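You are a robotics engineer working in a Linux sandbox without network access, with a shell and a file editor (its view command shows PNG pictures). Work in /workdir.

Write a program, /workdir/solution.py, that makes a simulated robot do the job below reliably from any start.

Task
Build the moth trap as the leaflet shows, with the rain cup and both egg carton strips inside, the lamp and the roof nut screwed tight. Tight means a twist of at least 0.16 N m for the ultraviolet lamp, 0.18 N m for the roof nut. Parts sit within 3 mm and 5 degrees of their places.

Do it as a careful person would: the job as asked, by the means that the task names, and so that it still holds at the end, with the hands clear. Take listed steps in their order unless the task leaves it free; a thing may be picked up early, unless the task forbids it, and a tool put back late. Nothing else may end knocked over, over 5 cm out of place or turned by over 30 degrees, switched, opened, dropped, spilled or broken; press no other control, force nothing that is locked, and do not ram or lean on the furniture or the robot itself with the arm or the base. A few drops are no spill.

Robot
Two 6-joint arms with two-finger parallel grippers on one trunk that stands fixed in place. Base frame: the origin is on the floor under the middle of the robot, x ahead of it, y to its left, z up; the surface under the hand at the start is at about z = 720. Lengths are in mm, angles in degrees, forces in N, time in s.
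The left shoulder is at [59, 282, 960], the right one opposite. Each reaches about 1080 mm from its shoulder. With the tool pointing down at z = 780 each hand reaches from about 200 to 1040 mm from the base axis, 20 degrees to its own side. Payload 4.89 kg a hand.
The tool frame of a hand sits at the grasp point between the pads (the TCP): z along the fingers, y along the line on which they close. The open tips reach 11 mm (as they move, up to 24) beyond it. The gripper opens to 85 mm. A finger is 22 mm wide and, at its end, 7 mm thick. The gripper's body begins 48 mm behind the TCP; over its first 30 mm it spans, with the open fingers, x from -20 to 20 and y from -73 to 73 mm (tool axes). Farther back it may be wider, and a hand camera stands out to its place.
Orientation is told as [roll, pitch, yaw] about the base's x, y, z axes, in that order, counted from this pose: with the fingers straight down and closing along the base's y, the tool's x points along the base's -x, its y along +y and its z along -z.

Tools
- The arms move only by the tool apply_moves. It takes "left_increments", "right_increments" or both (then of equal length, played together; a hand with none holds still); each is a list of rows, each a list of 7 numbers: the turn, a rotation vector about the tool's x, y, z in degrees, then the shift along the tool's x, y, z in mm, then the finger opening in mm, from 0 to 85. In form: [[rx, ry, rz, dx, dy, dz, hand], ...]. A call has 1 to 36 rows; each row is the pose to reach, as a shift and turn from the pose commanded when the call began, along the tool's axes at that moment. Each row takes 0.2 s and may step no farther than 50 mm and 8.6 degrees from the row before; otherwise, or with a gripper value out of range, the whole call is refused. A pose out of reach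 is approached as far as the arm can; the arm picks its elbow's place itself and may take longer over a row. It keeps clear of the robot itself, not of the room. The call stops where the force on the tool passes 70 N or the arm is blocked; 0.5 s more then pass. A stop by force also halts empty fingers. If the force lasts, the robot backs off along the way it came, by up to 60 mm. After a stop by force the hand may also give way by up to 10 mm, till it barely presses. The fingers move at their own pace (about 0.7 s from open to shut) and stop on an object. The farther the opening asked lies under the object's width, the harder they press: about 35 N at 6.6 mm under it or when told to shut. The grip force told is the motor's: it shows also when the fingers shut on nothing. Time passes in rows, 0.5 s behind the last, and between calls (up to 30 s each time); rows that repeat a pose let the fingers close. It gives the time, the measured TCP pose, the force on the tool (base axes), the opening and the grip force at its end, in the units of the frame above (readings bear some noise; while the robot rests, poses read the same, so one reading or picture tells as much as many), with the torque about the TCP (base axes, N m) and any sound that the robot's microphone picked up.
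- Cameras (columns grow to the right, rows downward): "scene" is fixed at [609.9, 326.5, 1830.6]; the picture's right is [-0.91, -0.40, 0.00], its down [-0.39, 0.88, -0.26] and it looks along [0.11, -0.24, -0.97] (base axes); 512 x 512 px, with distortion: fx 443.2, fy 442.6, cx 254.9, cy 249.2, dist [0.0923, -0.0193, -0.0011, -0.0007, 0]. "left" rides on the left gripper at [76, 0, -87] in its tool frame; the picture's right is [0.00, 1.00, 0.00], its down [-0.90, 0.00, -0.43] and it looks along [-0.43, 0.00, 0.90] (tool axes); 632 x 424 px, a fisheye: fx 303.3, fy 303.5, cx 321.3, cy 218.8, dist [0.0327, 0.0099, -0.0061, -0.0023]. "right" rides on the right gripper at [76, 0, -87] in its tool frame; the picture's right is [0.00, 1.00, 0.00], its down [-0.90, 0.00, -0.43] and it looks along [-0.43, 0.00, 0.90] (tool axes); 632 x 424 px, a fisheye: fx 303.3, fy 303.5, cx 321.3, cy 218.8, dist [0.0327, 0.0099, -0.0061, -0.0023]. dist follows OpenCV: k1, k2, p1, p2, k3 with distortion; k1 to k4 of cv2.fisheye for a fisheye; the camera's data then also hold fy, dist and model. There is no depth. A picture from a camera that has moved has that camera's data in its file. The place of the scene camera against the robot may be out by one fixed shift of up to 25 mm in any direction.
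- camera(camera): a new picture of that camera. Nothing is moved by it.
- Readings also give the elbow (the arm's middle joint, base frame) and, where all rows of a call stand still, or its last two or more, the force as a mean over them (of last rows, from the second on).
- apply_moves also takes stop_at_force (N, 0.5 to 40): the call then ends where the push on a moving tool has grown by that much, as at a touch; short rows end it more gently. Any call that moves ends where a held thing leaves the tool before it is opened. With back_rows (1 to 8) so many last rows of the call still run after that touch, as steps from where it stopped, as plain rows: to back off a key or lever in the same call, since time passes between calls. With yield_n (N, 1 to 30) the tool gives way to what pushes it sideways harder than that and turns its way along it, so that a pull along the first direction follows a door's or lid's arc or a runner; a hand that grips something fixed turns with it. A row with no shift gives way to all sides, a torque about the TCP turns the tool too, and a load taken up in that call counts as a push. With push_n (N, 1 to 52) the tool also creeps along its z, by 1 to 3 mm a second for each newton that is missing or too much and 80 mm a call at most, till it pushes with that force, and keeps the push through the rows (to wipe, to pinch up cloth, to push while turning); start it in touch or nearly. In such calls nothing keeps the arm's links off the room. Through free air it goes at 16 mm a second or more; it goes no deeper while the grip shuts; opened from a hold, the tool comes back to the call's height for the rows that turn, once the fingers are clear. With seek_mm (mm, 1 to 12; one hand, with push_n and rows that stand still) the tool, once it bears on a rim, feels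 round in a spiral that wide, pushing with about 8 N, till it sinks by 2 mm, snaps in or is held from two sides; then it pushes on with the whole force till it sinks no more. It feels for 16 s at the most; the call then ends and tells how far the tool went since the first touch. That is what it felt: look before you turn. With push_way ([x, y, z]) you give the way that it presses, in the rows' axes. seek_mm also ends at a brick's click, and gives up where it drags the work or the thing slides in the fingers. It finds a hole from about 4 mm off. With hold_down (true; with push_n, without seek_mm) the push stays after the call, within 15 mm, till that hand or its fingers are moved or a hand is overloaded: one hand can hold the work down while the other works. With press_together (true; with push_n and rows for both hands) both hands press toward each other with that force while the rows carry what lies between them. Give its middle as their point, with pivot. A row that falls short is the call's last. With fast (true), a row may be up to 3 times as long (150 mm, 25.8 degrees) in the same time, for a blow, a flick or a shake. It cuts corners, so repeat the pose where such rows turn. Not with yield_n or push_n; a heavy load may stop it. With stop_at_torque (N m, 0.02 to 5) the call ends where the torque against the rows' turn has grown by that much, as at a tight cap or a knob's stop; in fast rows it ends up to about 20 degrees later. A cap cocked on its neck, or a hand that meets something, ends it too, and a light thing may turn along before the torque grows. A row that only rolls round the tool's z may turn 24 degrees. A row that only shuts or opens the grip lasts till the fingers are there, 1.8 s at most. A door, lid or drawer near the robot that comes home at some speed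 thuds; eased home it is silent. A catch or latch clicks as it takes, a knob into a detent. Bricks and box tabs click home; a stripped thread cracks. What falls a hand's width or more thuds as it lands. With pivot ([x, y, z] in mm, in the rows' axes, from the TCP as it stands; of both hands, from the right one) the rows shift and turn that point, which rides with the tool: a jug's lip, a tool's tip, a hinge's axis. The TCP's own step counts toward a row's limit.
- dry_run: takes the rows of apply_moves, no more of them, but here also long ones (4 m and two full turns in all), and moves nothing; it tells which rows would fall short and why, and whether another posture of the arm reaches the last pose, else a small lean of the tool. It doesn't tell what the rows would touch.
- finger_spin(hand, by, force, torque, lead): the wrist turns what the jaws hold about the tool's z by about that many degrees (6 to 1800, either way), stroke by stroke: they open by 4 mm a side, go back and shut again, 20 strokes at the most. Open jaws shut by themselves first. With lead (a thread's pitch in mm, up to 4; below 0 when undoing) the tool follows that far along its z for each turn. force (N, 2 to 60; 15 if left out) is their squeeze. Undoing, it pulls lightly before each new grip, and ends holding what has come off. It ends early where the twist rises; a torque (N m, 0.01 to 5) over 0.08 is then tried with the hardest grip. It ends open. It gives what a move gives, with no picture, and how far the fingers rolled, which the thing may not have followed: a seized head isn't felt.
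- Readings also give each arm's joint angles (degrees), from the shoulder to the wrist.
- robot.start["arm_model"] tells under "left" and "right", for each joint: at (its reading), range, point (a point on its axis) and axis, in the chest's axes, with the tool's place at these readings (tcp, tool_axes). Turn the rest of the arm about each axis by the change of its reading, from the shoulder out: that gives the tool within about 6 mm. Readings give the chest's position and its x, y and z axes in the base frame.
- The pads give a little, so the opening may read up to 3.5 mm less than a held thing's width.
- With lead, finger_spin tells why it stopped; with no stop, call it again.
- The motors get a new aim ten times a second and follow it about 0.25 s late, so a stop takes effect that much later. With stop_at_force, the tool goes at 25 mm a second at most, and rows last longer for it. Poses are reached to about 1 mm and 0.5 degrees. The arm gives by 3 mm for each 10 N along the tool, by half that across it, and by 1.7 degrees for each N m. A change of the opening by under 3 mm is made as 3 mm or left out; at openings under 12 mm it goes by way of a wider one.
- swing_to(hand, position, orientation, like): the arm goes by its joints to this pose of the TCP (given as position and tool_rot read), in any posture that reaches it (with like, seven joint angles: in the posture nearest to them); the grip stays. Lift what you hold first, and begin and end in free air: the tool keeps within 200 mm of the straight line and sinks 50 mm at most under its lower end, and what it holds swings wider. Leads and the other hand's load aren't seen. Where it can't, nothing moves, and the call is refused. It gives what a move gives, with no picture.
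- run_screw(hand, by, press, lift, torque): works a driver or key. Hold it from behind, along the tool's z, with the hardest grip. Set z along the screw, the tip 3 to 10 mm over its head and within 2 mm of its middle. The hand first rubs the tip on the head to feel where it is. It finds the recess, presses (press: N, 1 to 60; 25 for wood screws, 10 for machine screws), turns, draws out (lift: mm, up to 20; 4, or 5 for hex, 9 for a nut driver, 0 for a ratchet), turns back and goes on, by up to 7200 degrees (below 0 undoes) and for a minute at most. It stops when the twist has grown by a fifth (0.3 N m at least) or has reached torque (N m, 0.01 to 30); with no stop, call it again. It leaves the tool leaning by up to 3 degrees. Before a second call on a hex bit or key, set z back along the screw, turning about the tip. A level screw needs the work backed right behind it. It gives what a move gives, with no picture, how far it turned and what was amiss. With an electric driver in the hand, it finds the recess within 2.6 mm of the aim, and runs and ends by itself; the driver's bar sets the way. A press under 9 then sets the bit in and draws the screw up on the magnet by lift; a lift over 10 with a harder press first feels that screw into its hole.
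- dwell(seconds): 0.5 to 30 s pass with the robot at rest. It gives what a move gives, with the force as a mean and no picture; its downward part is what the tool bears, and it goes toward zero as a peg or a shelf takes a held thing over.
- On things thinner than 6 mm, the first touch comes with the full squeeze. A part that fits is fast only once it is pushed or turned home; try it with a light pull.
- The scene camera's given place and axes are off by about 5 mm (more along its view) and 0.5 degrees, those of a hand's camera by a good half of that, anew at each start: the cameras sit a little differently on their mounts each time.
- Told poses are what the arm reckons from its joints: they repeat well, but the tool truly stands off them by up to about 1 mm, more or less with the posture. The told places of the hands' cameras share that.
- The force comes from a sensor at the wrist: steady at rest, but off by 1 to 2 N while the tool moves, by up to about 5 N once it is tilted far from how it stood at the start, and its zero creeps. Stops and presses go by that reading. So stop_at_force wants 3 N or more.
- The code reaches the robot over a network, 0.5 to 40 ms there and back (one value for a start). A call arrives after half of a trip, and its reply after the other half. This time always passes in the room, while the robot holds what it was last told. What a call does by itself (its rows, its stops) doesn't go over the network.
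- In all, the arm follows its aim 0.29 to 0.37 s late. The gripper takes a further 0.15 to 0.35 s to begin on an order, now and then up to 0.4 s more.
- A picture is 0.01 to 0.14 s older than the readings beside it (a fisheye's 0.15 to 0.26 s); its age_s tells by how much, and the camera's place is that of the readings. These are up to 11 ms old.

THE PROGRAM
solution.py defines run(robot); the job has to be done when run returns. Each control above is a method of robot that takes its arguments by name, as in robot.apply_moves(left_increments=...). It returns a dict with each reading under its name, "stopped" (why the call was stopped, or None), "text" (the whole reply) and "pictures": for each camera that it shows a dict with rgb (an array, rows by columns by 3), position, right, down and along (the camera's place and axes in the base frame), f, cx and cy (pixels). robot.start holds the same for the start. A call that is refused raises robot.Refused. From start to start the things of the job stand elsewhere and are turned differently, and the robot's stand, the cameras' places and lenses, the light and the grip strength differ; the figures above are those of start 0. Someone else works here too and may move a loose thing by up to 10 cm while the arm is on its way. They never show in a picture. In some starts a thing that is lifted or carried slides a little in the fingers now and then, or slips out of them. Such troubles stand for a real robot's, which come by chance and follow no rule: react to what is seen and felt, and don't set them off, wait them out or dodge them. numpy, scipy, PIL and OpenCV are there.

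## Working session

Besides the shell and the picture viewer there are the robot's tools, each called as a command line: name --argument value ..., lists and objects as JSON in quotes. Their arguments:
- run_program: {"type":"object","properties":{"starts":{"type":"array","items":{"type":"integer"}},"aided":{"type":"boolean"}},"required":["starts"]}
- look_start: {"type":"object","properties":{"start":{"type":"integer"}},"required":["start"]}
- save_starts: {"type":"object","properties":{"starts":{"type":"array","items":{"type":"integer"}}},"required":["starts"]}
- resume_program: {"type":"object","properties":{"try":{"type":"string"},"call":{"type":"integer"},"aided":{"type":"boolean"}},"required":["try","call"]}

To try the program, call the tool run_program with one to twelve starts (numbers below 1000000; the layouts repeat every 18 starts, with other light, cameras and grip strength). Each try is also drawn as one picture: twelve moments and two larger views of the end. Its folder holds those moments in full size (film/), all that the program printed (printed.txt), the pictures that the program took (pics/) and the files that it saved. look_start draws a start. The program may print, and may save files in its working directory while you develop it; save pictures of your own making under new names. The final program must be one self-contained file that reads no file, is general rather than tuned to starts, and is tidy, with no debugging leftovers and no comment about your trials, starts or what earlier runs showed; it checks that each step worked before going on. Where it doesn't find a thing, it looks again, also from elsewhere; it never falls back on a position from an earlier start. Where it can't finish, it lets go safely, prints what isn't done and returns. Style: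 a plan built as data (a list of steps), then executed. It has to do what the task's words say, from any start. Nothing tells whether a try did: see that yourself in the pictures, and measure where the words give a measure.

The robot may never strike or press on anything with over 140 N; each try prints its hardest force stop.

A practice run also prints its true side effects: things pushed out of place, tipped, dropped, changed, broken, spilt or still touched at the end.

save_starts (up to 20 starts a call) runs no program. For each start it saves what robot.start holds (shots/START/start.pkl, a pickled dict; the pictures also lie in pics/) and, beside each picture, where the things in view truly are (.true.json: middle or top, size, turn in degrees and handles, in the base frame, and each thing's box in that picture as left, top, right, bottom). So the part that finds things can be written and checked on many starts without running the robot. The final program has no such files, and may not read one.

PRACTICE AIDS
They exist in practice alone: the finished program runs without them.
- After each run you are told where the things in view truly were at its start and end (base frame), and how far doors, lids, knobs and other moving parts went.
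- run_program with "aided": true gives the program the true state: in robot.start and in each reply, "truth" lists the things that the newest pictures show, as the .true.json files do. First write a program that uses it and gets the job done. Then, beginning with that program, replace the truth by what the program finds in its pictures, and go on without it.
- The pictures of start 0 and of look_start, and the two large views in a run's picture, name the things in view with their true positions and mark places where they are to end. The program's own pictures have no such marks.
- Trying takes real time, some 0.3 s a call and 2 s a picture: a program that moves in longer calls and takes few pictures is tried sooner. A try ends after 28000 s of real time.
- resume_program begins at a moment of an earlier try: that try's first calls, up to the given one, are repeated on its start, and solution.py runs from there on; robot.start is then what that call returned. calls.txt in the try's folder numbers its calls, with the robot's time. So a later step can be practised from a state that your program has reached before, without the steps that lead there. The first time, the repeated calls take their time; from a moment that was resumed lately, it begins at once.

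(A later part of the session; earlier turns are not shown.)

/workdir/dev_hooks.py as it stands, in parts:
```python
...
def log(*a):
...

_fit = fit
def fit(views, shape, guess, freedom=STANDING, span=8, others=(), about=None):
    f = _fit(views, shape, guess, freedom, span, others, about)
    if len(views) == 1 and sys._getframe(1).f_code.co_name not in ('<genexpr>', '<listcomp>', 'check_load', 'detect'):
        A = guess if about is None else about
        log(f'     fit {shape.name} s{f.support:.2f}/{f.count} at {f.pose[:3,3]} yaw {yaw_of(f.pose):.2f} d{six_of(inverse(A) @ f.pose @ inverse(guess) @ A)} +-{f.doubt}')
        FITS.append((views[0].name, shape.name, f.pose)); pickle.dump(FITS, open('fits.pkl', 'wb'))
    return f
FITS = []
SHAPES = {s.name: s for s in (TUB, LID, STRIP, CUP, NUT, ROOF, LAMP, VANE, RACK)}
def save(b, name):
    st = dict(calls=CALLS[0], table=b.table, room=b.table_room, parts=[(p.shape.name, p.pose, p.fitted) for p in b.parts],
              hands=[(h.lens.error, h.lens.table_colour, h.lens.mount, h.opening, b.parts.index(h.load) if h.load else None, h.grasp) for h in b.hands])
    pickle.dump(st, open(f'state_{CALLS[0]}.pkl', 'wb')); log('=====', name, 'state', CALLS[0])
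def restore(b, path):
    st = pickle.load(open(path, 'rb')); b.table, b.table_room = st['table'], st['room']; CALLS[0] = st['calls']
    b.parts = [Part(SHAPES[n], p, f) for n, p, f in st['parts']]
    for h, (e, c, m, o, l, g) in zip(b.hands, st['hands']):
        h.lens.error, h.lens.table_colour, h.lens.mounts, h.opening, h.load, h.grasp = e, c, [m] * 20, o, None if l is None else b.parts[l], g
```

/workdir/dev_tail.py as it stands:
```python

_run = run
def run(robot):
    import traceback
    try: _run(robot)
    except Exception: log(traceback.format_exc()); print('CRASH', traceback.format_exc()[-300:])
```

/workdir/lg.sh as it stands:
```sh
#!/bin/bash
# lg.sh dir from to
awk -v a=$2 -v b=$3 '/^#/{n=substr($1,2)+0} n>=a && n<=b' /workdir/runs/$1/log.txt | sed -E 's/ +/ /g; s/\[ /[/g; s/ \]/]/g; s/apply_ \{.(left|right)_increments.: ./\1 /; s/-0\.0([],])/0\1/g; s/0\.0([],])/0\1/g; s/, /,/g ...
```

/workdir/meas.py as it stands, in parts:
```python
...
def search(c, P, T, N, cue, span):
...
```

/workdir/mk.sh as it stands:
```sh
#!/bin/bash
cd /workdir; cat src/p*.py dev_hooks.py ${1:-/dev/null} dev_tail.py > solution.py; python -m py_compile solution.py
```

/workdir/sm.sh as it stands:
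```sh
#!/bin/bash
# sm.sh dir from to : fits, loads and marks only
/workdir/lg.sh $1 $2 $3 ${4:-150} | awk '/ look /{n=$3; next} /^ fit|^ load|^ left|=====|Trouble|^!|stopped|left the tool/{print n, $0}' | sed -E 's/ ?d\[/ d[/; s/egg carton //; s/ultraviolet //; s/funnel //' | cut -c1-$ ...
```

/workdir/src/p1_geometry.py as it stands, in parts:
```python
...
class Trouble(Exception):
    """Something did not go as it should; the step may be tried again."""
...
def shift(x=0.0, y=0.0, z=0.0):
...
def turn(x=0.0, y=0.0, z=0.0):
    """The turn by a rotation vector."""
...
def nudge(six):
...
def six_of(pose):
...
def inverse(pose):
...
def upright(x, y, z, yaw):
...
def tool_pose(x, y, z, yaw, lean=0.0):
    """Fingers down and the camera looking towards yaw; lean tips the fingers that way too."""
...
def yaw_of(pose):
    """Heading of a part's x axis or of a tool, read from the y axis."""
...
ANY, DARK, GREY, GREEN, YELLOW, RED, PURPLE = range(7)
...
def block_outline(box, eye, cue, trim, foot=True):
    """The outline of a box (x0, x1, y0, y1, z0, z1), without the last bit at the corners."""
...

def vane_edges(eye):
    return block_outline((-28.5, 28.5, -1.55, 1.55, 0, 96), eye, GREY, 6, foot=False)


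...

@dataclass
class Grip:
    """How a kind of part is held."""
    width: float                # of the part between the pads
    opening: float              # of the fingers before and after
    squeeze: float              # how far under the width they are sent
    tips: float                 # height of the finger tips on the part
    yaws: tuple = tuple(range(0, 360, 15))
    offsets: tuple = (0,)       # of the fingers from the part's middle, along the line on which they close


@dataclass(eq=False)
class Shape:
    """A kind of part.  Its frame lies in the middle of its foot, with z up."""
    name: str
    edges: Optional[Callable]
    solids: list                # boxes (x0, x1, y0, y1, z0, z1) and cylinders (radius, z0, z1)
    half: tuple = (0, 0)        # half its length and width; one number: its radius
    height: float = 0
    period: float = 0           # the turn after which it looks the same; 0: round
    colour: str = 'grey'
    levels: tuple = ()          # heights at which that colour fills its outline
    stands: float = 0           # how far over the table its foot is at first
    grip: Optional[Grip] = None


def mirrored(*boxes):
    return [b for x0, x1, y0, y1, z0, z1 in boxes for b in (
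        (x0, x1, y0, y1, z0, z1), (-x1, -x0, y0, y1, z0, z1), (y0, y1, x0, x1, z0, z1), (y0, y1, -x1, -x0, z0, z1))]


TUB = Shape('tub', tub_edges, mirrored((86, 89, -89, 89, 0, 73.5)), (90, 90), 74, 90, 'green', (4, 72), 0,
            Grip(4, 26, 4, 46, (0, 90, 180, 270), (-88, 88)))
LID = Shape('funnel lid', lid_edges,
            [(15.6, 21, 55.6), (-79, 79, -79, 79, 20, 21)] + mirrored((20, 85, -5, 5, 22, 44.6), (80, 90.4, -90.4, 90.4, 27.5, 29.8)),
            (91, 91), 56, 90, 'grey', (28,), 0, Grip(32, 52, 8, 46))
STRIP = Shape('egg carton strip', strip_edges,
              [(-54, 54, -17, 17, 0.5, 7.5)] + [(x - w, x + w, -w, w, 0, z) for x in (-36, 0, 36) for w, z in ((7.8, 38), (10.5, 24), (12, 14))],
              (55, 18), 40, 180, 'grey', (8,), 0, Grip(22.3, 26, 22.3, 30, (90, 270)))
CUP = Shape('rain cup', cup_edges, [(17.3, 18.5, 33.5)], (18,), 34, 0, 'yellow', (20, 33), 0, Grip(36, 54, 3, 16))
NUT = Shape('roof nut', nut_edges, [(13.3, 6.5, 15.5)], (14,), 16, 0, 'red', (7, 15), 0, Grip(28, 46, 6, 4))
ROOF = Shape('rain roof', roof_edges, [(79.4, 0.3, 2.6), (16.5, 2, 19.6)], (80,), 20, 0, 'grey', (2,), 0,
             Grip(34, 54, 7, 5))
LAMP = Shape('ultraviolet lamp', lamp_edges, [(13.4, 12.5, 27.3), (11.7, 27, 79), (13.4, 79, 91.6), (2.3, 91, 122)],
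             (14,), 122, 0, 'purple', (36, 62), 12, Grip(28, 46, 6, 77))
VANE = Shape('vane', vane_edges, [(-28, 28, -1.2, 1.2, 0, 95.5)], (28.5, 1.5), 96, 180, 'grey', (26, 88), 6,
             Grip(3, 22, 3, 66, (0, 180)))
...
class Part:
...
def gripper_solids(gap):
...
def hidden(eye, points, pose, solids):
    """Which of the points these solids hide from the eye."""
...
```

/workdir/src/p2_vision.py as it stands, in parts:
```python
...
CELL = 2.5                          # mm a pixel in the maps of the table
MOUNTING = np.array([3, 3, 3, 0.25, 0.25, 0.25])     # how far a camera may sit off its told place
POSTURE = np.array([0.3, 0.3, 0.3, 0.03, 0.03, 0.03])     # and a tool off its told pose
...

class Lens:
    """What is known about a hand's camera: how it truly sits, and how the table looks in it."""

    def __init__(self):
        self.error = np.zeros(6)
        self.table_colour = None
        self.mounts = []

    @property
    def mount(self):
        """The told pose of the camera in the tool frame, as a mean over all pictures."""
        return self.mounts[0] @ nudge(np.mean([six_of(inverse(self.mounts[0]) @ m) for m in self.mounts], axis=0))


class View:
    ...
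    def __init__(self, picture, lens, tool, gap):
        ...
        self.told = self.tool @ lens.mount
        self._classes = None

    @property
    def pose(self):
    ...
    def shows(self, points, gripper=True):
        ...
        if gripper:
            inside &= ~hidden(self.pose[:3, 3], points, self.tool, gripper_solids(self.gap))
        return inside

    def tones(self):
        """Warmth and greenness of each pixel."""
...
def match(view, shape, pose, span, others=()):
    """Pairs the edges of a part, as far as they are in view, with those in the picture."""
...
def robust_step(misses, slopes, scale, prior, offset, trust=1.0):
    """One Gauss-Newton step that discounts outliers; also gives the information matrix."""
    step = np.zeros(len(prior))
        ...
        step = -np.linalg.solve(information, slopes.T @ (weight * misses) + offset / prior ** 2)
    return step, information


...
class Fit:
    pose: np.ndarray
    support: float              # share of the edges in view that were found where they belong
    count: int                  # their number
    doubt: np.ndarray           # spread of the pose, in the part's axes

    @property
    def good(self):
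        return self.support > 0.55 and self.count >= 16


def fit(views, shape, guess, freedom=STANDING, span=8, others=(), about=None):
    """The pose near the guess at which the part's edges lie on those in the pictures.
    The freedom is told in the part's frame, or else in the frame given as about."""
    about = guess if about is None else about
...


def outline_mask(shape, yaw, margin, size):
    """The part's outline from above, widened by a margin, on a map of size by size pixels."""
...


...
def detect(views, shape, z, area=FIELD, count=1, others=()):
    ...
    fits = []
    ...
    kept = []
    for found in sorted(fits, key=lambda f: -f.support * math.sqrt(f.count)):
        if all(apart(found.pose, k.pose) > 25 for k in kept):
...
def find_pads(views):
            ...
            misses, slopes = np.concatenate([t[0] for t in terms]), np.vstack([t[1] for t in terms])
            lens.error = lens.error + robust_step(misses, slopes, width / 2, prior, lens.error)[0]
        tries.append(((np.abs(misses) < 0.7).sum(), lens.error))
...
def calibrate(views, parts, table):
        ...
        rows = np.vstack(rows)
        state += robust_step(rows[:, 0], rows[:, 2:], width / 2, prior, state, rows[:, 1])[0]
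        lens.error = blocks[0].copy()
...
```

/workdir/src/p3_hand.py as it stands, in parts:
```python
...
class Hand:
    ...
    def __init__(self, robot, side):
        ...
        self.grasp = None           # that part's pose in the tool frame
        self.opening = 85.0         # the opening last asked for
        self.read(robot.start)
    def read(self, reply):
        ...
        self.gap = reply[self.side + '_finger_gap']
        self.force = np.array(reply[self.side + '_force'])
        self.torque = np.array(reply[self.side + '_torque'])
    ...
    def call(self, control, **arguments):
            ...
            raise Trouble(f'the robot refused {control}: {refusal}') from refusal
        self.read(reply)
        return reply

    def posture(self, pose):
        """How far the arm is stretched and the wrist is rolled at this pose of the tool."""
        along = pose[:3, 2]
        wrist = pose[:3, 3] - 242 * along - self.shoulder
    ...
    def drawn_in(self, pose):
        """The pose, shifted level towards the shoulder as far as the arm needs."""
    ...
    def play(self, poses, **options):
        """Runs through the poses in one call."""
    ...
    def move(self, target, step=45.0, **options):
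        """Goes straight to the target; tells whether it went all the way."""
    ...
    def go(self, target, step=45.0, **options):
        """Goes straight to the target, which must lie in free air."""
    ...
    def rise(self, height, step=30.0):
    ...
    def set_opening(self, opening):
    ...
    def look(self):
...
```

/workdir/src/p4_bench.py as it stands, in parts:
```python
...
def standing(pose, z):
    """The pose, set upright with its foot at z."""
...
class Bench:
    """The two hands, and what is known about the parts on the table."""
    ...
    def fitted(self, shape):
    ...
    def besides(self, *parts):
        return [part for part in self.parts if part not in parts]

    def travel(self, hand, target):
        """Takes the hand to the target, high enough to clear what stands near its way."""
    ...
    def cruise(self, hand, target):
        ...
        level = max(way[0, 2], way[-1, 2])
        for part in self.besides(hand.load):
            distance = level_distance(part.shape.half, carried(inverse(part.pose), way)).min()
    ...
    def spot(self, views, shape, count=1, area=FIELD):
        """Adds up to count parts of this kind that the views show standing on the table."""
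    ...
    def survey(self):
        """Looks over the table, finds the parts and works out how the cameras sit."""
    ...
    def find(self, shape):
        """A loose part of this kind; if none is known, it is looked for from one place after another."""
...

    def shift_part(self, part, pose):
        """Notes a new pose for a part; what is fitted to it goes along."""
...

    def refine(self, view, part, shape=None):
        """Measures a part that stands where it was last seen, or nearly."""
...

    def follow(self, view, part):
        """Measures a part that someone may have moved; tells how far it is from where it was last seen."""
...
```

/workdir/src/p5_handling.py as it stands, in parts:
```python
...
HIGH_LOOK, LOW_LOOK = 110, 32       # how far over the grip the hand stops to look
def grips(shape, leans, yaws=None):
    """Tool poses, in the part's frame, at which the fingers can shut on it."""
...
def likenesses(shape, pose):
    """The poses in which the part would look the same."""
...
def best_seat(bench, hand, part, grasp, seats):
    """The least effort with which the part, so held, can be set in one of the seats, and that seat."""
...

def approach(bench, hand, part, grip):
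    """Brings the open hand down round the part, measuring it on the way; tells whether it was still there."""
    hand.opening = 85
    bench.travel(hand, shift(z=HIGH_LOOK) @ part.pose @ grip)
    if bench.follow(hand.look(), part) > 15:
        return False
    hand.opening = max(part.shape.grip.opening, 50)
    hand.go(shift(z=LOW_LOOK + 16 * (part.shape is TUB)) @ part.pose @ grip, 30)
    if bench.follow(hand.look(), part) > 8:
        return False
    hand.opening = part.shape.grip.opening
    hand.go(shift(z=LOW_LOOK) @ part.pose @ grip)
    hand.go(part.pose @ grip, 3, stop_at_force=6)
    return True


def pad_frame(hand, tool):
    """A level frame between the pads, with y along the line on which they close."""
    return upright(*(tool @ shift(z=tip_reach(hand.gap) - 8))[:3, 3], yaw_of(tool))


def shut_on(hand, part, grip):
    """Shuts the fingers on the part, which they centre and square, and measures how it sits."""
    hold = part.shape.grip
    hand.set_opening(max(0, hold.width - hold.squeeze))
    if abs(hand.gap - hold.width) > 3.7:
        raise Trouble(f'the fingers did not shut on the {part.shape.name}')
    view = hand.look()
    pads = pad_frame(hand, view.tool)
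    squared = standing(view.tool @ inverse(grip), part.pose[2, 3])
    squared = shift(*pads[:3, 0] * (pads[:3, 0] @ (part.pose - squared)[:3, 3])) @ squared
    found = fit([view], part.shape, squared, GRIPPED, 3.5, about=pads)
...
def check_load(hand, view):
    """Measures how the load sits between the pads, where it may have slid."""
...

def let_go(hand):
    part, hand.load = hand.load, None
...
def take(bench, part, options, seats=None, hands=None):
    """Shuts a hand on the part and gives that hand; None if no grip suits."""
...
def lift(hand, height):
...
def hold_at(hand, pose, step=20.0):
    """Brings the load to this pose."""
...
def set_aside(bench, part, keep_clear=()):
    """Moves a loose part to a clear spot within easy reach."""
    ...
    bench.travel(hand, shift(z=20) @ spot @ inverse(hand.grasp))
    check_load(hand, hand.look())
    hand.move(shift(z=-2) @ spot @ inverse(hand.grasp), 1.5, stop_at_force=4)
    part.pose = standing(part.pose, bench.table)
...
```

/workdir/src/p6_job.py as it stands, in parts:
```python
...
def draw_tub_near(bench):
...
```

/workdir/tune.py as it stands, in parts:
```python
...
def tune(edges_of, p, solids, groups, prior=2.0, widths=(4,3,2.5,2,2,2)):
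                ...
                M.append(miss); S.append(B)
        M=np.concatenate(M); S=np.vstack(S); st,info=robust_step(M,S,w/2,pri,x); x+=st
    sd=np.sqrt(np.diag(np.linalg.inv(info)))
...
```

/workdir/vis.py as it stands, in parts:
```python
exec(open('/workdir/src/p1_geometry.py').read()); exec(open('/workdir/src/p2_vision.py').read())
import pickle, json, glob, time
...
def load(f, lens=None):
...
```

```bash
cd /workdir && python - <<'E'
p=open('src/p1_geometry.py').read()
p=p.replace("""def vane_edges(eye):
    return block_outline((-28.5, 28.5, -1.55, 1.55, 0, 96), eye, GREY, 6, foot=False)
""","""def vane_edges(eye):
    return block_outline((-28.5, 28.5, -1.55, 1.55, 0, 96), eye, GREY, 4, foot=False)
""")
p=p.replace("Grip(32, 52, 8, 46))","Grip(32, 52, 8, 46, (0, 90, 180, 270)))").replace("Grip(28, 46, 6, 77))","Grip(28, 46, 8, 70))").replace("Grip(28, 46, 6, 4))","Grip(28, 46, 8, 4.5))")
p=p.replace("[(15.6, 21, 55.6), (-79, 79, -79, 79, 20, 21)] + mirrored(","[(15.6, 21, 55.6), (-84, 84, -84, 84, 12, 13)] + mirrored(")
open('src/p1_geometry.py','w').write(p)

p=open('src/p2_vision.py').read()
a=p.index('MOUNTING = '); b=p.index('class Lens')
p=p[:a]+'''# How far a pose may deviate in a fit: along x, y and z, and about them.
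MOUNTING = np.array([3, 3, 3, 0.25, 0.25, 0.25])        # a camera from its told place
POSTURE = np.array([0.3, 0.3, 0.3, 0.03, 0.03, 0.03])   # a tool from its told pose
STANDING = np.array([30, 30, 0.1, 0.05, 0.05, 30])      # a part on a known level
UPRIGHT = np.array([30, 30, 0.6, 0.02, 0.02, 30])       # one that is seen from two sides, which tell its level
SLID = np.array([0.02, 0.02, 8, 0.02, 0.02, 0.02])      # one that may have slid down between the pads
LOOSE = np.array([6, 6, 6, 6, 6, 6.0])                  # one that may sit askew


'''+p[b:]
p=p.replace("""        self._classes = None

    @property""","""        self.held = None            # the part that the hand held, as it was then
        self._classes = None

    @property""")
p=p.replace("""        \"\"\"Which points lie in the picture, clear of the gripper.\"\"\"""","""        \"\"\"Which points lie in the picture, clear of the gripper and its load.\"\"\"""")
p=p.replace("""self.tool, gripper_solids(self.gap))
""","""self.tool, gripper_solids(self.gap))
        if self.held:
            inside &= ~hidden(self.pose[:3, 3], points, self.held.pose, self.held.shape.solids)
""")
p=p.replace("""        return self.support > 0.55 and self.count >= 16
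""","""        return self.support > 0.55 and self.count >= 16

    @property
    def score(self):
        return self.support * math.sqrt(self.count)
""").replace("key=lambda f: -f.support * math.sqrt(f.count)","key=lambda f: -f.score")
open('src/p2_vision.py','w').write(p)

p=open('src/p3_hand.py').read()
p=p.replace("""        self.opening = 85.0 ""","""        self.grasp_seen = None      # and the pose that its edges show there
        self.opening = 85.0 """)
open('src/p3_hand.py','w').write(p)

p=open('src/p4_bench.py').read()
p=p.replace("""        return [part for part in self.parts if part not in parts]
""","""        \"\"\"The other parts, without those in the hands.\"\"\"
        return [part for part in self.parts if part not in parts and all(part is not hand.load for hand in self.hands)]
""").replace("self.besides(hand.load)","self.besides()")
a=p.index('    def refine'); b=p.index('    def follow')
p=p[:a]+'''    def look(self, hand):
        """Takes a picture, and measures in it whether the hand's load has slid."""
        view = hand.look()
        if hand.load:
            seen = view.tool @ hand.grasp_seen
            fits = [fit([view], hand.load.shape, shift(z=-drop) @ seen, SLID, 3.5, self.besides()) for drop in range(0, 16, 2)]
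            found = max(fits, key=lambda f: f.score)
            drop = seen[2, 3] - found.pose[2, 3]
            if drop > 1.5 and found.good and (found.score > 1.1 * fits[0].score or seen[2, 3] - fits[0].pose[2, 3] > 1.5):
                slide = inverse(view.tool) @ shift(z=-drop) @ view.tool
                hand.grasp, hand.grasp_seen = slide @ hand.grasp, slide @ hand.grasp_seen
            hand.load.pose = hand.pose @ hand.grasp
            view.held = Part(hand.load.shape, hand.load.pose)
        return view

    def look_down_on(self, hand, part, tool, aside=0.0):
        """Looks at a part with the hand turned and as high as at this pose, but with the camera
        over the part's middle, or so far beside it, as nearly as the arm can."""
        way = (part.pose - tool @ hand.lens.mount)[:3, 3] * [1, 1, 0]
        sideways = tool[:3, 1] * math.copysign(aside, tool[:3, 1] @ (hand.shoulder - tool[:3, 3]))
        self.travel(hand, hand.drawn_in(shift(*(way + sideways)) @ tool))
        return self.look(hand)

    def refine(self, views, part):
        """Measures a part closely from two sides; tells whether it stands where it was last seen."""
        others = self.besides(part)
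        near = fit(views[-1:], part.shape, part.pose, STANDING, 5, others)
        if near.expected > 40 and near.support < 0.45:
            return False
        found = fit(views, part.shape, part.pose, UPRIGHT, 3.5, others)
        if found.good:
            self.shift_part(part, standing(found.pose, found.pose[2, 3]))
        return found.good

'''+p[b:]
open('src/p4_bench.py','w').write(p)
p=open('src/p2_vision.py').read()
p=p.replace("""    support: float              # share of the edges in view that were found where they belong
    count: int                  # their number
    doubt: np.ndarray           # spread of the pose, in the part's axes
""","""    expected: int               # edge samples in view
    count: int                  # those of them that were found where they belong

    @property
    def support(self):
        return self.count / max(1, self.expected)
""")
a=p.index('def fit('); b=p.index('def outline_mask')
p=p[:a]+'''def fit(views, shape, guess, freedom=STANDING, span=8, others=()):
    """The pose near the guess at which the part's edges lie on those in the pictures."""
    offset = np.zeros(6)
    for width in [w for w in (24, 16, 12, 8, 8, 5, 5, 3.5) if w <= span] + [2.5, 2.5]:
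        matches = [match(view, shape, guess @ nudge(offset), width, others) for view in views]
        terms = [m.slopes(lambda d, m=m: inverse(m.view.pose) @ guess @ nudge(offset + d)) for m in matches]
        misses, slopes = np.concatenate([t[0] for t in terms]), np.vstack([t[1] for t in terms])
        step = robust_step(misses, slopes, width / 2, freedom, offset)
        offset = offset + step
    return Fit(guess @ nudge(offset), sum(m.expected for m in matches), int((np.abs(misses + slopes @ step) < 1.0).sum()))


'''+p[b:]
p=p.replace('''discounts outliers; also gives the information matrix."""''','''discounts outliers."""''').replace("    return step, information\n","    return step\n")
p=p.replace("prior, lens.error)[0]","prior, lens.error)").replace("state, rows[:, 1])[0]","state, rows[:, 1])")
open('src/p2_vision.py','w').write(p)

p=open('src/p5_handling.py').read()
a=p.index('def approach'); b=p.index('def let_go')
p=p[:a]+'''def approach(bench, hand, part, grip):
    """Brings the open hand down round the part, measuring it on the way; tells whether it kept its place."""
    hand.opening = 85
    high = bench.look_down_on(hand, part, shift(z=HIGH_LOOK) @ part.pose @ grip, 70 * (part.shape is VANE))
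    if bench.follow(high, part) > 15:
        return False
    hand.opening = max(part.shape.grip.opening, 50)
    bench.travel(hand, shift(z=LOW_LOOK + 16 * (part.shape is TUB)) @ part.pose @ grip)
    if not bench.refine([high, bench.look(hand)], part):
        return False
    hand.opening = part.shape.grip.opening
    hand.go(shift(z=LOW_LOOK) @ part.pose @ grip)
    hand.go(part.pose @ grip, 3, stop_at_force=6)
    return True


def shut_on(bench, hand, part, grip):
    """Shuts the fingers on the part, which they centre and square, and notes how it sits."""
    hold = part.shape.grip
    hand.set_opening(max(0, hold.width - hold.squeeze))
    if abs(hand.gap - hold.width) > min(3.7, 0.6 * hold.width):
        raise Trouble(f'the fingers did not shut on the {part.shape.name}')
    view = hand.look()
    squared = standing(view.tool @ inverse(grip), part.pose[2, 3])
    along = upright(0, 0, 0, yaw_of(view.tool))[:3, 0]
    part.pose = shift(*along * (along @ (part.pose - squared)[:3, 3])) @ squared
    seen = fit([view], part.shape, part.pose, SLID, 3.5, bench.besides(part)).pose
    hand.load, hand.grasp, hand.grasp_seen = part, inverse(view.tool) @ part.pose, inverse(view.tool) @ seen


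'''+p[b:]
p=p.replace("shut_on(hand, part, grip)\n            return","shut_on(bench, hand, part, grip)\n            return")
p=p.replace("    check_load(hand, hand.look())\n","    bench.look(hand)\n")
open('src/p5_handling.py','w').write(p)

p=open('src/p6_job.py').read()
a=p.index('@dataclass\nclass Seat')
p=p[:a]+'''@dataclass
class Seat:
    """A place in the trap."""
    shape: Shape                # the kind of part that goes there
    base: Shape                 # the part that takes it
    pose: np.ndarray            # in that part's frame
    entry: float                # how far over this pose the two first meet
    view_from: float            # how far over it the base is seen well
    aside: float = 0            # and how far beside it, where the part would hide the base
    press: float = 10           # the force that takes it home


def fetch(bench, seat):
    """Picks up a part for the seat; gives the hand."""
    base, part = bench.fitted(seat.base)[0], bench.find(seat.shape)
    options = grips(seat.shape, (0, -8, 8, -16, 16) if seat.shape in (CUP, LID, ROOF) else (0,))
    hand = take(bench, part, options, likenesses(seat.shape, base.pose @ seat.pose))
    if not hand:
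        set_aside(bench, part)
        hand = take(bench, part, options, likenesses(seat.shape, base.pose @ seat.pose))
    lift(hand, 30)
    return hand


def line_up(bench, hand, seat):
    """Holds the load over the seat; gives the pose that it is to end in."""
    base = bench.fitted(seat.base)[0]
    place = inverse(base.pose) @ best_seat(bench, hand, hand.load, hand.grasp, likenesses(seat.shape, base.pose @ seat.pose))[1]
    high = bench.look_down_on(hand, base, shift(z=seat.view_from) @ base.pose @ place @ inverse(hand.grasp), seat.aside)
    bench.follow(high, base)
    hold_at(hand, shift(z=seat.view_from) @ base.pose @ place)
    hold_at(hand, shift(z=seat.entry + 12) @ base.pose @ place)
    if not bench.refine([high, bench.look(hand)], base):
        raise Trouble(f'the {base.shape.name} is not where it was')
    return base.pose @ place


def ring(radius, count):
    return [(radius * math.cos(a), radius * math.sin(a)) for a in np.arange(count) * 2 * np.pi / count]


def lower(hand, home, force):
    """Lowers the load until it meets this force; gives how far it then is over its home."""
    hand.move(shift(z=-2 - 0.3 * force) @ home @ inverse(hand.grasp), 1.0, stop_at_force=force)
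    return hand.load.pose[2, 3] - home[2, 3]
'''
open('src/p6_job.py','w').write(p)

p=open('dev_hooks.py').read()
a=p.index('_fit = fit'); b=p.index('FITS = []')
p=p[:a]+'''_fit = fit
def fit(views, shape, guess, freedom=STANDING, span=8, others=()):
    f = _fit(views, shape, guess, freedom, span, others)
    who = sys._getframe(1).f_code.co_name
    if len(views) <= 2 and who not in ('<genexpr>', '<listcomp>', 'look', 'detect'):
        log(f'     fit {who[:6]}{len(views)} {shape.name.split()[-1]} s{f.support:.2f}/{f.count} at {f.pose[:3,3].round(1)} yaw {yaw_of(f.pose):.1f} d{six_of(inverse(guess) @ f.pose).round(1)}')
        FITS.append((views[-1].name, shape.name, f.pose)); pickle.dump(FITS, open('fits.pkl', 'wb'))
    return f
_blook = Bench.look
def _blooked(self, hand):
    g = hand.grasp; v = _blook(self, hand)
    if hand.load and g is not hand.grasp: log('! slid', six_of(inverse(g) @ hand.grasp)[:3])
    return v
Bench.look = _blooked
_lower = lower
def lower(hand, home, force):
    r = _lower(hand, home, force); log('   left', force, six_of(inverse(home) @ hand.load.pose).round(1), 'F', hand.force, 'T', hand.torque, bool(hand.stopped)); return r
def tell(hand, *names):
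    log('! truth', [(t['name'].split()[-1], t['centre'], t['yaw'], t['tilt']) for t in hand.truth or [] if any(t['name'].endswith(n) for n in names)])
'''+p[b:]
p=p.replace("h.grasp) for h in b.hands])","(h.grasp, h.grasp_seen)) for h in b.hands])").replace("h.load, h.grasp = e,","h.load, (h.grasp, h.grasp_seen) = e,")
open('dev_hooks.py','w').write(p)
p=open('tune.py').read().replace("st,info=robust_step(M,S,w/2,pri,x); x+=st","st=robust_step(M,S,w/2,pri,x); x+=st; info=S.T@S+np.diag(pri**-2.)"); open('tune.py','w').write(p)
E
cat > x1.py <<'E'

def trace(hand, home, start, top=30):
    """step down by 1.5 mm, logging the force"""
    out = []
    for z in np.arange(start, -12, -1.5):
        hand.play([shift(z=z) @ home @ inverse(hand.grasp)] * 2)
        out.append((round(float(hand.load.pose[2, 3] - home[2, 3]), 1), round(float(hand.force[2]), 1)))
        if hand.force[2] > top or hand.stopped: break
    log('! trace', out)

def run(robot):
    b = Bench(robot); b.survey(); save(b, 'surveyed')
    log([h.lens.error for h in b.hands], b.table)
    draw_tub_near(b); save(b, 'tub')
    seat = Seat(LID, TUB, shift(z=47), 17, 45, 210)
    h = fetch(b, seat); home = line_up(b, h, seat); part = h.load
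    trace(h, home, 27); let_go(h); part.pose, part.fitted = home, True; h.look(); tell(h, 'lid', 'tub'); save(b, 'lid')
    seat = Seat(LAMP, LID, shift(z=44), 12, 45)
    h = fetch(b, seat); home = line_up(b, h, seat); part = h.load
    hold_at(h, shift(z=15) @ home); lower(h, home, 6); h.look(); tell(h, 'lamp', 'lid', 'tub'); save(b, 'lamp down')
    log(h.posture(h.pose))
    for k in range(5):
        h.play([h.pose @ turn(z=a) for a in (8, 16, 24, 24)], push_n=6)
    h.look(); tell(h, 'lamp', 'tub')
    h.load = None
    for k in range(5):
        r = h.call('finger_spin', hand=h.side, by=360, force=20, torque=0.25, lead=3)
        h.look(); tell(h, 'lamp', 'tub')
    h.load = part; let_go(h); part.pose, part.fitted = home, True; save(b, 'lamp in')
E
./mk.sh x1.py
```

```text
(no output)
```

run_program --starts '[8]' --aided true

```text
start 8: the program ran to its end; ended at 120 s after 60 calls; force stops 0; side effects: none; picture: runs/017_start8/film.png
truly, at the start (base frame, mm): moth trap tub middle [759.0, 114.0, 757.0], turned -11.0 degrees; egg carton strip middle [661.0, -71.0, 740.0], turned -2.0 degrees; egg carton strip middle [706.0, -293.0, 740.0], turned 104.0 degrees; rain cup middle [680.0, -133.0, 737.0], turned 72.0 degrees; funnel lid middle [859.0, 449.0, 748.0], turned 179.0 degrees; vane middle [658.0, 446.0, 774.0], turned -99.0 degrees; vane middle [651.0, 405.0, 774.0], turned -99.0 degrees; vane middle [644.0, 363.0, 774.0], turned -99.0 degrees; vane middle [637.0, 322.0, 774.0], turned -99.0 degrees; rain roof middle [960.0, -156.0, 730.0], turned -3.0 degrees; ultraviolet lamp middle [629.0, 271.0, 793.0], turned -99.0 degrees; roof nut middle [892.0, -301.0, 728.0], turned -93.0 degrees; vane rack middle [643.0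, 357.0, 732.0], turned -99.0 degrees
truly, at the end (base frame, mm): moth trap tub middle [746.0, 110.0, 757.0], turned -10.0 degrees; egg carton strip middle [661.0, -71.0, 740.0], turned -2.0 degrees; egg carton strip middle [706.0, -293.0, 740.0], turned 104.0 degrees; rain cup middle [680.0, -133.0, 737.0], turned 72.0 degrees; funnel lid middle [858.0, 351.0, 748.0], turned 170.0 degrees; vane middle [658.0, 446.0, 774.0], turned -99.0 degrees; vane middle [651.0, 405.0, 774.0], turned -99.0 degrees; vane middle [644.0, 363.0, 774.0], turned -99.0 degrees; vane middle [637.0, 322.0, 774.0], turned -99.0 degrees; rain roof middle [960.0, -156.0, 730.0], turned -3.0 degrees; ultraviolet lamp middle [629.0, 271.0, 793.0], turned -99.0 degrees; roof nut middle [892.0, -301.0, 728.0], turned -93.0 degrees; vane rack middle [643.0, 357.0, 732.0], turned -99.0 degrees; leaflet middle [1130.0, 215.0, 853.0], turned -92.0 degrees
CRASH se
    hand.go(target)
    ~~~~~~~^^^^^^^^
  File "solution.py", line 809, in go
    raise Trouble(f'the {self.side} arm was stopped: {self.stopped}')
<run_path>.Trouble: the left arm was stopped: stopped in row 5 (left hand): the held thing left the tool; the commanded pose is now the measured one
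```

```bash
cd /workdir && d=$(ls runs | tail -1); ./sm.sh $d 20 400 400 | grep -v '#'; ./lg.sh $d 0 400 420 | grep -E 'finger |push_n' | sed -E 's/.*-> //'
```

```text
023r ===== surveyed state 23
028l  fit follow1 tub s0.96/123 at [759.1 114.6 719.5] yaw 79.2 d[0.3 -1.2 -0. 0. -0. 0.5]
031l  fit refine1 tub s0.90/150 at [758.5 114.3 719.4] yaw 79.3 d[-0.4 0.5 -0.1 0. -0. 0.1]
031l  fit refine2 tub s0.90/264 at [758.7 114.5 719.7] yaw 79.3 d[-0.2 0.4 0.2 -0. -0. 0.1]
035l  fit shut_o1 tub s0.93/80 at [758.5 113.8 719.7] yaw 79.2 d[-0. 0. 0. -0. -0. 0.]
043r  fit follow1 tub s0.98/156 at [745.5 110.9 719.5] yaw 79.6 d[0.9 0. -0.1 -0. -0. 0.1]
045r  fit follow1 tub s1.00/166 at [745.5 110. 719.5] yaw 79.6 d[-0.9 -0.2 -0.1 0. -0. -0.]
045r  fit draw_t2 fences s0.15/35 at [745.5 109.9 719.5] yaw 79.8 d[-0.1 -0.1 0. -0. 0. 0.2]
045r  fit draw_t2 fences s0.66/153 at [746. 109.8 719.6] yaw 169.7 d[-0.5 0.1 0. -0. 0. 0.1]
045r ===== tub state 45
050l  fit follow1 lid s0.93/274 at [858.8 449.4 719.6] yaw -1.5 d[0.1 0.8 0.1 0. -0. 0.4]
053l  fit refine1 lid s0.94/271 at [858.4 449.1 719.7] yaw -1.4 d[-0.4 -0.3 0.2 0. -0. 0.]
053l  fit refine2 lid s0.94/542 at [858.5 449.2 720.1] yaw -1.5 d[-0.3 -0.2 0.6 0. -0. 0.]
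057l  fit shut_o1 lid s0.93/209 at [858.4 448.5 720.1] yaw -1.4 d[0. 0. -0. -0. -0. -0.]
057l  raise Trouble(f'the {self.side} arm was stopped: {self.stopped}')
057l <run_path>.Trouble: the left arm was stopped: stopped in row 5 (left hand): the held thing left the tool; the commanded pose is now the measured one
```

```bash
cd /workdir && ./lg.sh 017_start8 54 400 260 | grep '^#'
```

```text
#54 t109 left 2r [0.1,0.1,0.1,0.7,-0.1,-0.6,52.0]'} -> p[858.3 449.6 820.7] rot[0.1 -0.1 -1.4] F[-0.1 0. -1.] T[0. -0.01 -0.01] gap52.4 gf0.2 
#55 t112 left 12r [0.1,0.1,0.1,-0.1,-0.4,31.4,52.0]','stop_at_force': 6} -> p[857.6 448.7 790.2] rot[-0.3 0.2 -1.4] F[-0.1 -0.2 -0.6] T[0.02 -0.02 0.01] gap52.4 gf0.0 
#56 t115 left 2r [0,0,0,0,0,0,24.0]'} -> p[857.6 448.7 790.2] rot[-0.3 0.2 -1.4] F[-0.2 0. -0.5] T[0.13 -0.04 0.06] gap32.0 gf20.7 
#57 look 057l
#58 t118 left 7r [0,0,0,0.1,-0.2,-30,24.0]','stop_at_force': 40} -> p[858.3 448.5 819.6] rot[-0.3 0.3 -1.4] F[-0.4 0.1 -3.6] T[-0.01 -0.05 0.] gap32.0 gf20.7 
#59 t119 left 3r [0,0,0,0.3,-0.3,-62.0,24.0]'} -> p[858. 448.4 881.9] rot[-0.3 0.2 -1.4] F[-1.2 0.3 -2.8] T[-0.05 -0.16 -0.01] gap32.0 gf21.1 
#60 t120 left 5r [0,0.1,9.0,-3.9,-145.0,2.1,24.0]'} -> p[858.3 303.9 880.4] rot[0. 0.2 -10.3] F[0.1 -0.6 -0.6] T[0.09 0.01 0.] gap23.7 gf0.1 stopped in row 5 (left hand): the held thing left the tool; the commanded pose is now the measured one
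```

```bash
cd /workdir && python - <<'E'
p=open('src/p3_hand.py').read()
p=p.replace("""        self.force = np.array""","""        self.grip_force = reply[self.side + '_finger_force']
        self.force = np.array""")
p=p.replace("""        self.read(reply)
        return reply
""","""        self.read(reply)
        if self.load and (self.grip_force < 4 or self.gap < 0.4 * self.load.shape.grip.width):
            self.dropped, self.load = self.load, None
            raise Trouble(f'the {self.dropped.shape.name} slipped out of the fingers')
        return reply
""")
p=p.replace("""        self.opening = 85.0 ""","""        self.dropped = None         # a part that it lost and that has not been looked for
        self.opening = 85.0 """)
open('src/p3_hand.py','w').write(p)
p=open('src/p4_bench.py').read()
p=p.replace("""    def shift_part(""","""    def search(self, hand, part):
        \"\"\"Looks for a part that is not where it was, round the place where it was last seen.\"\"\"
        self.parts.remove(part)
        x, y = part.pose[:2, 3]
        views, hand.opening = [], 85
        for swing in (0, 70, -70):
            tool = tool_pose(x, y, self.table + 230, math.degrees(math.atan2(y - hand.shoulder[1], x)) + swing)
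            views.append(self.look_down_on(hand, part, tool))
            if self.spot(views, part.shape, 1, (x - 240, x + 240, y - 240, y + 240)):
                return
        raise Trouble(f'the {part.shape.name} was not found again')

    def shift_part(""")
open('src/p4_bench.py','w').write(p)
E
cat > src/p7_plan.py <<'E'


# ---------------------------------------------------------------- the plan

ATTEMPTS = 4


def recover(bench):
    """After trouble: takes the hands up and looks for what they lost."""
    for hand in bench.hands:
        if not hand.load and hand.opening < 20:
            hand.set_opening(hand.gap + 6)
        if hand.pose[2, 3] < bench.table + 260:
            hand.rise(30, 10)
        if hand.dropped:
            part, hand.dropped = hand.dropped, None
            bench.search(hand, part)


def run(robot):
    bench = Bench(robot)
    for words, action, *arguments in make_plan():
        for attempt in range(ATTEMPTS):
            try:
                if attempt:
                    recover(bench)
                action(bench, *arguments)
                break
            except Trouble as trouble:
                print(f'{words}: {trouble}')
        else:
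            return
E
cat >> dev_hooks.py <<'E'
_print = print
def print(*a):
    _print(*a); log('!', *a)
E
cat > x1.py <<'E'

def trace(hand, home, start, top=30):
    out = []
    for z in np.arange(start, -14, -1.5):
        hand.play([shift(z=z) @ home @ inverse(hand.grasp)] * 2)
        out.append((round(float(hand.load.pose[2, 3] - home[2, 3]), 1), round(float(hand.force[2]))))
        if hand.force[2] > top or hand.stopped: break
    log('! trace', str(out).replace(', ', ':').replace('):(', ' '))

def ready(b, seat):
    h = next((h for h in b.hands if h.load), None) or fetch(b, seat)
    return h, line_up(b, h, seat)

def plain(b, seat):
    h, home = ready(b, seat); part = h.load
    hold_at(h, shift(z=seat.entry + 6) @ home); hold_at(h, shift(z=seat.entry + 4) @ home); log('!', seat.shape.name, six_of(inverse(home) @ part.pose))
    trace(h, home, seat.entry + 3, seat.press); let_go(h); part.pose, part.fitted = home, True; h.look(); tell(h, seat.shape.name, 'tub'); save(b, seat.shape.name)

def screwed(b, seat):
    h, home = ready(b, seat); part = h.load
    hold_at(h, shift(z=seat.entry + 3) @ home); lower(h, home, 6); h.look(); tell(h, seat.shape.name, 'lid', 'tub'); save(b, 'down')
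    log(h.posture(h.pose))
    for k in range(4):
        h.play([h.pose @ turn(z=a) for a in (8, 16, 24, 24)], push_n=6)
    h.look(); tell(h, seat.shape.name, 'tub')
    h.load = None
    for k in range(6):
        r = h.call('finger_spin', hand=h.side, by=360, force=20, torque=0.25, lead=3 if seat.shape is LAMP else 1.5)
        h.look(); tell(h, seat.shape.name, 'tub')
    h.load = part; let_go(h); part.pose, part.fitted = home, True; save(b, 'in')

def make_plan():
    return [('survey', Bench.survey), ('tub', draw_tub_near), ('s', save, 'tub'),
            ('lid', plain, Seat(LID, TUB, shift(z=47), 20, 45, 210, 30)),
            ('lamp', screwed, Seat(LAMP, LID, shift(z=44), 12, 45)),
            *[('vane', plain, Seat(VANE, LID, turn(z=a) @ shift(50.5, 0, 32), 13, 45, 0, 25)) for a in (0, 90, 180, 270)],
            ('roof', plain, Seat(ROOF, LAMP, shift(z=92), 30, 45, 110, 15)),
            ('nut', screwed, Seat(NUT, ROOF, shift(z=20), 10, 35))]
E
./mk.sh x1.py
```

```text
(no output)
```

run_program --starts '[8]' --aided true

```text
start 8: the program crashed; ended at 2 s after 1 calls; force stops 0; side effects: none; picture: runs/018_start8/film.png
truly, at the start (base frame, mm): moth trap tub middle [759.0, 114.0, 757.0], turned -11.0 degrees; egg carton strip middle [661.0, -71.0, 740.0], turned -2.0 degrees; egg carton strip middle [706.0, -293.0, 740.0], turned 104.0 degrees; rain cup middle [680.0, -133.0, 737.0], turned 72.0 degrees; funnel lid middle [859.0, 449.0, 748.0], turned 179.0 degrees; vane middle [658.0, 446.0, 774.0], turned -99.0 degrees; vane middle [651.0, 405.0, 774.0], turned -99.0 degrees; vane middle [644.0, 363.0, 774.0], turned -99.0 degrees; vane middle [637.0, 322.0, 774.0], turned -99.0 degrees; rain roof middle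 [960.0, -156.0, 730.0], turned -3.0 degrees; ultraviolet lamp middle [629.0, 271.0, 793.0], turned -99.0 degrees; roof nut middle [892.0, -301.0, 728.0], turned -93.0 degrees; vane rack middle [643.0, 357.0, 732.0], turned -99.0 degrees
truly, at the end (base frame, mm): moth trap tub middle [759.0, 114.0, 757.0], turned -11.0 degrees; egg carton strip middle [661.0, -71.0, 740.0], turned -2.0 degrees; egg carton strip middle [706.0, -293.0, 740.0], turned 104.0 degrees; rain cup middle [680.0, -133.0, 737.0], turned 72.0 degrees; funnel lid middle [859.0, 449.0, 748.0], turned 179.0 degrees; vane middle [658.0, 446.0, 774.0], turned -99.0 degrees; vane middle [651.0, 405.0, 774.0], turned -99.0 degrees; vane middle [644.0, 363.0, 774.0], turned -99.0 degrees; vane middle [637.0, 322.0, 774.0], turned -99.0 degrees; rain roof middle [960.0, -156.0, 730.0], turned -3.0 degrees; ultraviolet lamp middle [629.0, 271.0, 793.0], turned -99.0 degrees; roof nut middle [892.0, -301.0, 728.0], turned -93.0 degrees; vane rack middle [643.0, 357.0, 732.0], turned -99.0 degrees
^
  File "solution.py", line 905, in survey
    views = {hand: [self.look_from(hand, place) for place in SURVEY] for hand in self.hands}
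                    ~~~~~~~~~~~~~~^^^^^^^^^^^^^
  File "solution.py", line 888, in look_from
    self.travel(hand, hand.drawn_in(tool_pose(x, y * hand.sign, z, yaw * hand.sign, lean)))
    ~~~~~~~~~~~^^^^^^^^^^^^^^^^^^^^^^^^^^^^^^^^^^^^^^^^^^^^^^^^^^^^^^^^^^^^^^^^^^^^^^^^^^^^
  File "solution.py", line 869, in travel
    self.cruise(hand, target)
    ~~~~~~~~~~~^^^^^^^^^^^^^^
  File "solution.py", line 883, in cruise
    hand.go(hand.drawn_in(shift(z=level - way[-1, 2]) @ target))
    ~~~~~~~^^^^^^^^^^^^^^^^^^^^^^^^^^^^^^^^^^^^^^^^^^^^^^^^^^^^^
  File "solution.py", line 813, in go
    if not self.move(target, step, **options):
           ~~~~~~~~~^^^^^^^^^^^^^^^^^^^^^^^^^
  File "solution.py", line 806, in move
    self.play((poses + [target])[:MOST_ROWS], **options)
    ~~~~~~~~~^^^^^^^^^^^^^^^^^^^^^^^^^^^^^^^^^^^^^^^^^^^
  File "solution.py", line 800, in play
    return self.call('apply_moves', **{self.side + '_increments': rows}, **options)
           ~~~~~~~~~^^^^^^^^^^^^^^^^^^^^^^^^^^^^^^^^^^^^^^^^^^^^^^^^^^^^^^^^^^^^^^^
  File "solution.py", line 1302, in _logged
    log(f'#{CALLS[0]} t{r["time_s"]:.0f} {control[:6]} {short} -> p{self.pose[:3,3]} rot{np.array(r[self.side+"_tool_rot"])} F{self.force} T{self.torque} gap{self.gap} gf{r[self.side+"_finger_force"]}', '; '.join(extra))
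    ~~~^^^^^^^^^^^^^^^^^^^^^^^^^^^^^^^^^^^^^^^^^^^^^^^^^^^^^^^^^^^^^^^^^^^^^^^^^^^^^^^^^^^^^^^^^^^^^^^^^^^^^^^^^^^^^^^^^^^^^^^^^^^^^^^^^^^^^^^^^^^^^^^^^^^^^^^^^^^^^^^^^^^^^^^^^^^^^^^^^^^^^^^^^^^^^^^^^^^^^^^^^^^^^^^^^^^^^
  File "solution.py", line 1294, in log
    print(*a, file=LOG); LOG.flush()
    ~~~~~^^^^^^^^^^^^^^
TypeError: print() got an unexpected keyword argument 'file'

During handling of the above exception, another exception occurred:

Traceback (most recent call last):
  File "solution.py", line 1395, in run
    except Exception: log(traceback.format_exc()); print('CRASH', traceback.format_exc()[-300:])
                      ~~~^^^^^^^^^^^^^^^^^^^^^^^^
  File "solution.py", line 1294, in log
    print(*a, file=LOG); LOG.flush()
    ~~~~~^^^^^^^^^^^^^^
TypeError: print() got an unexpected keyword argument 'file'
```

```bash
cd /workdir && d=$(ls runs | tail -1); ./sm.sh $d 46 900 400 | grep -v '#' | grep -v -E 'refine1|shut_o' | cut -c1-330; ./lg.sh $d 0 900 420 | grep -E 'finger |push_n' | sed -E 's/.*-> //'
```

```text
(no output)
```

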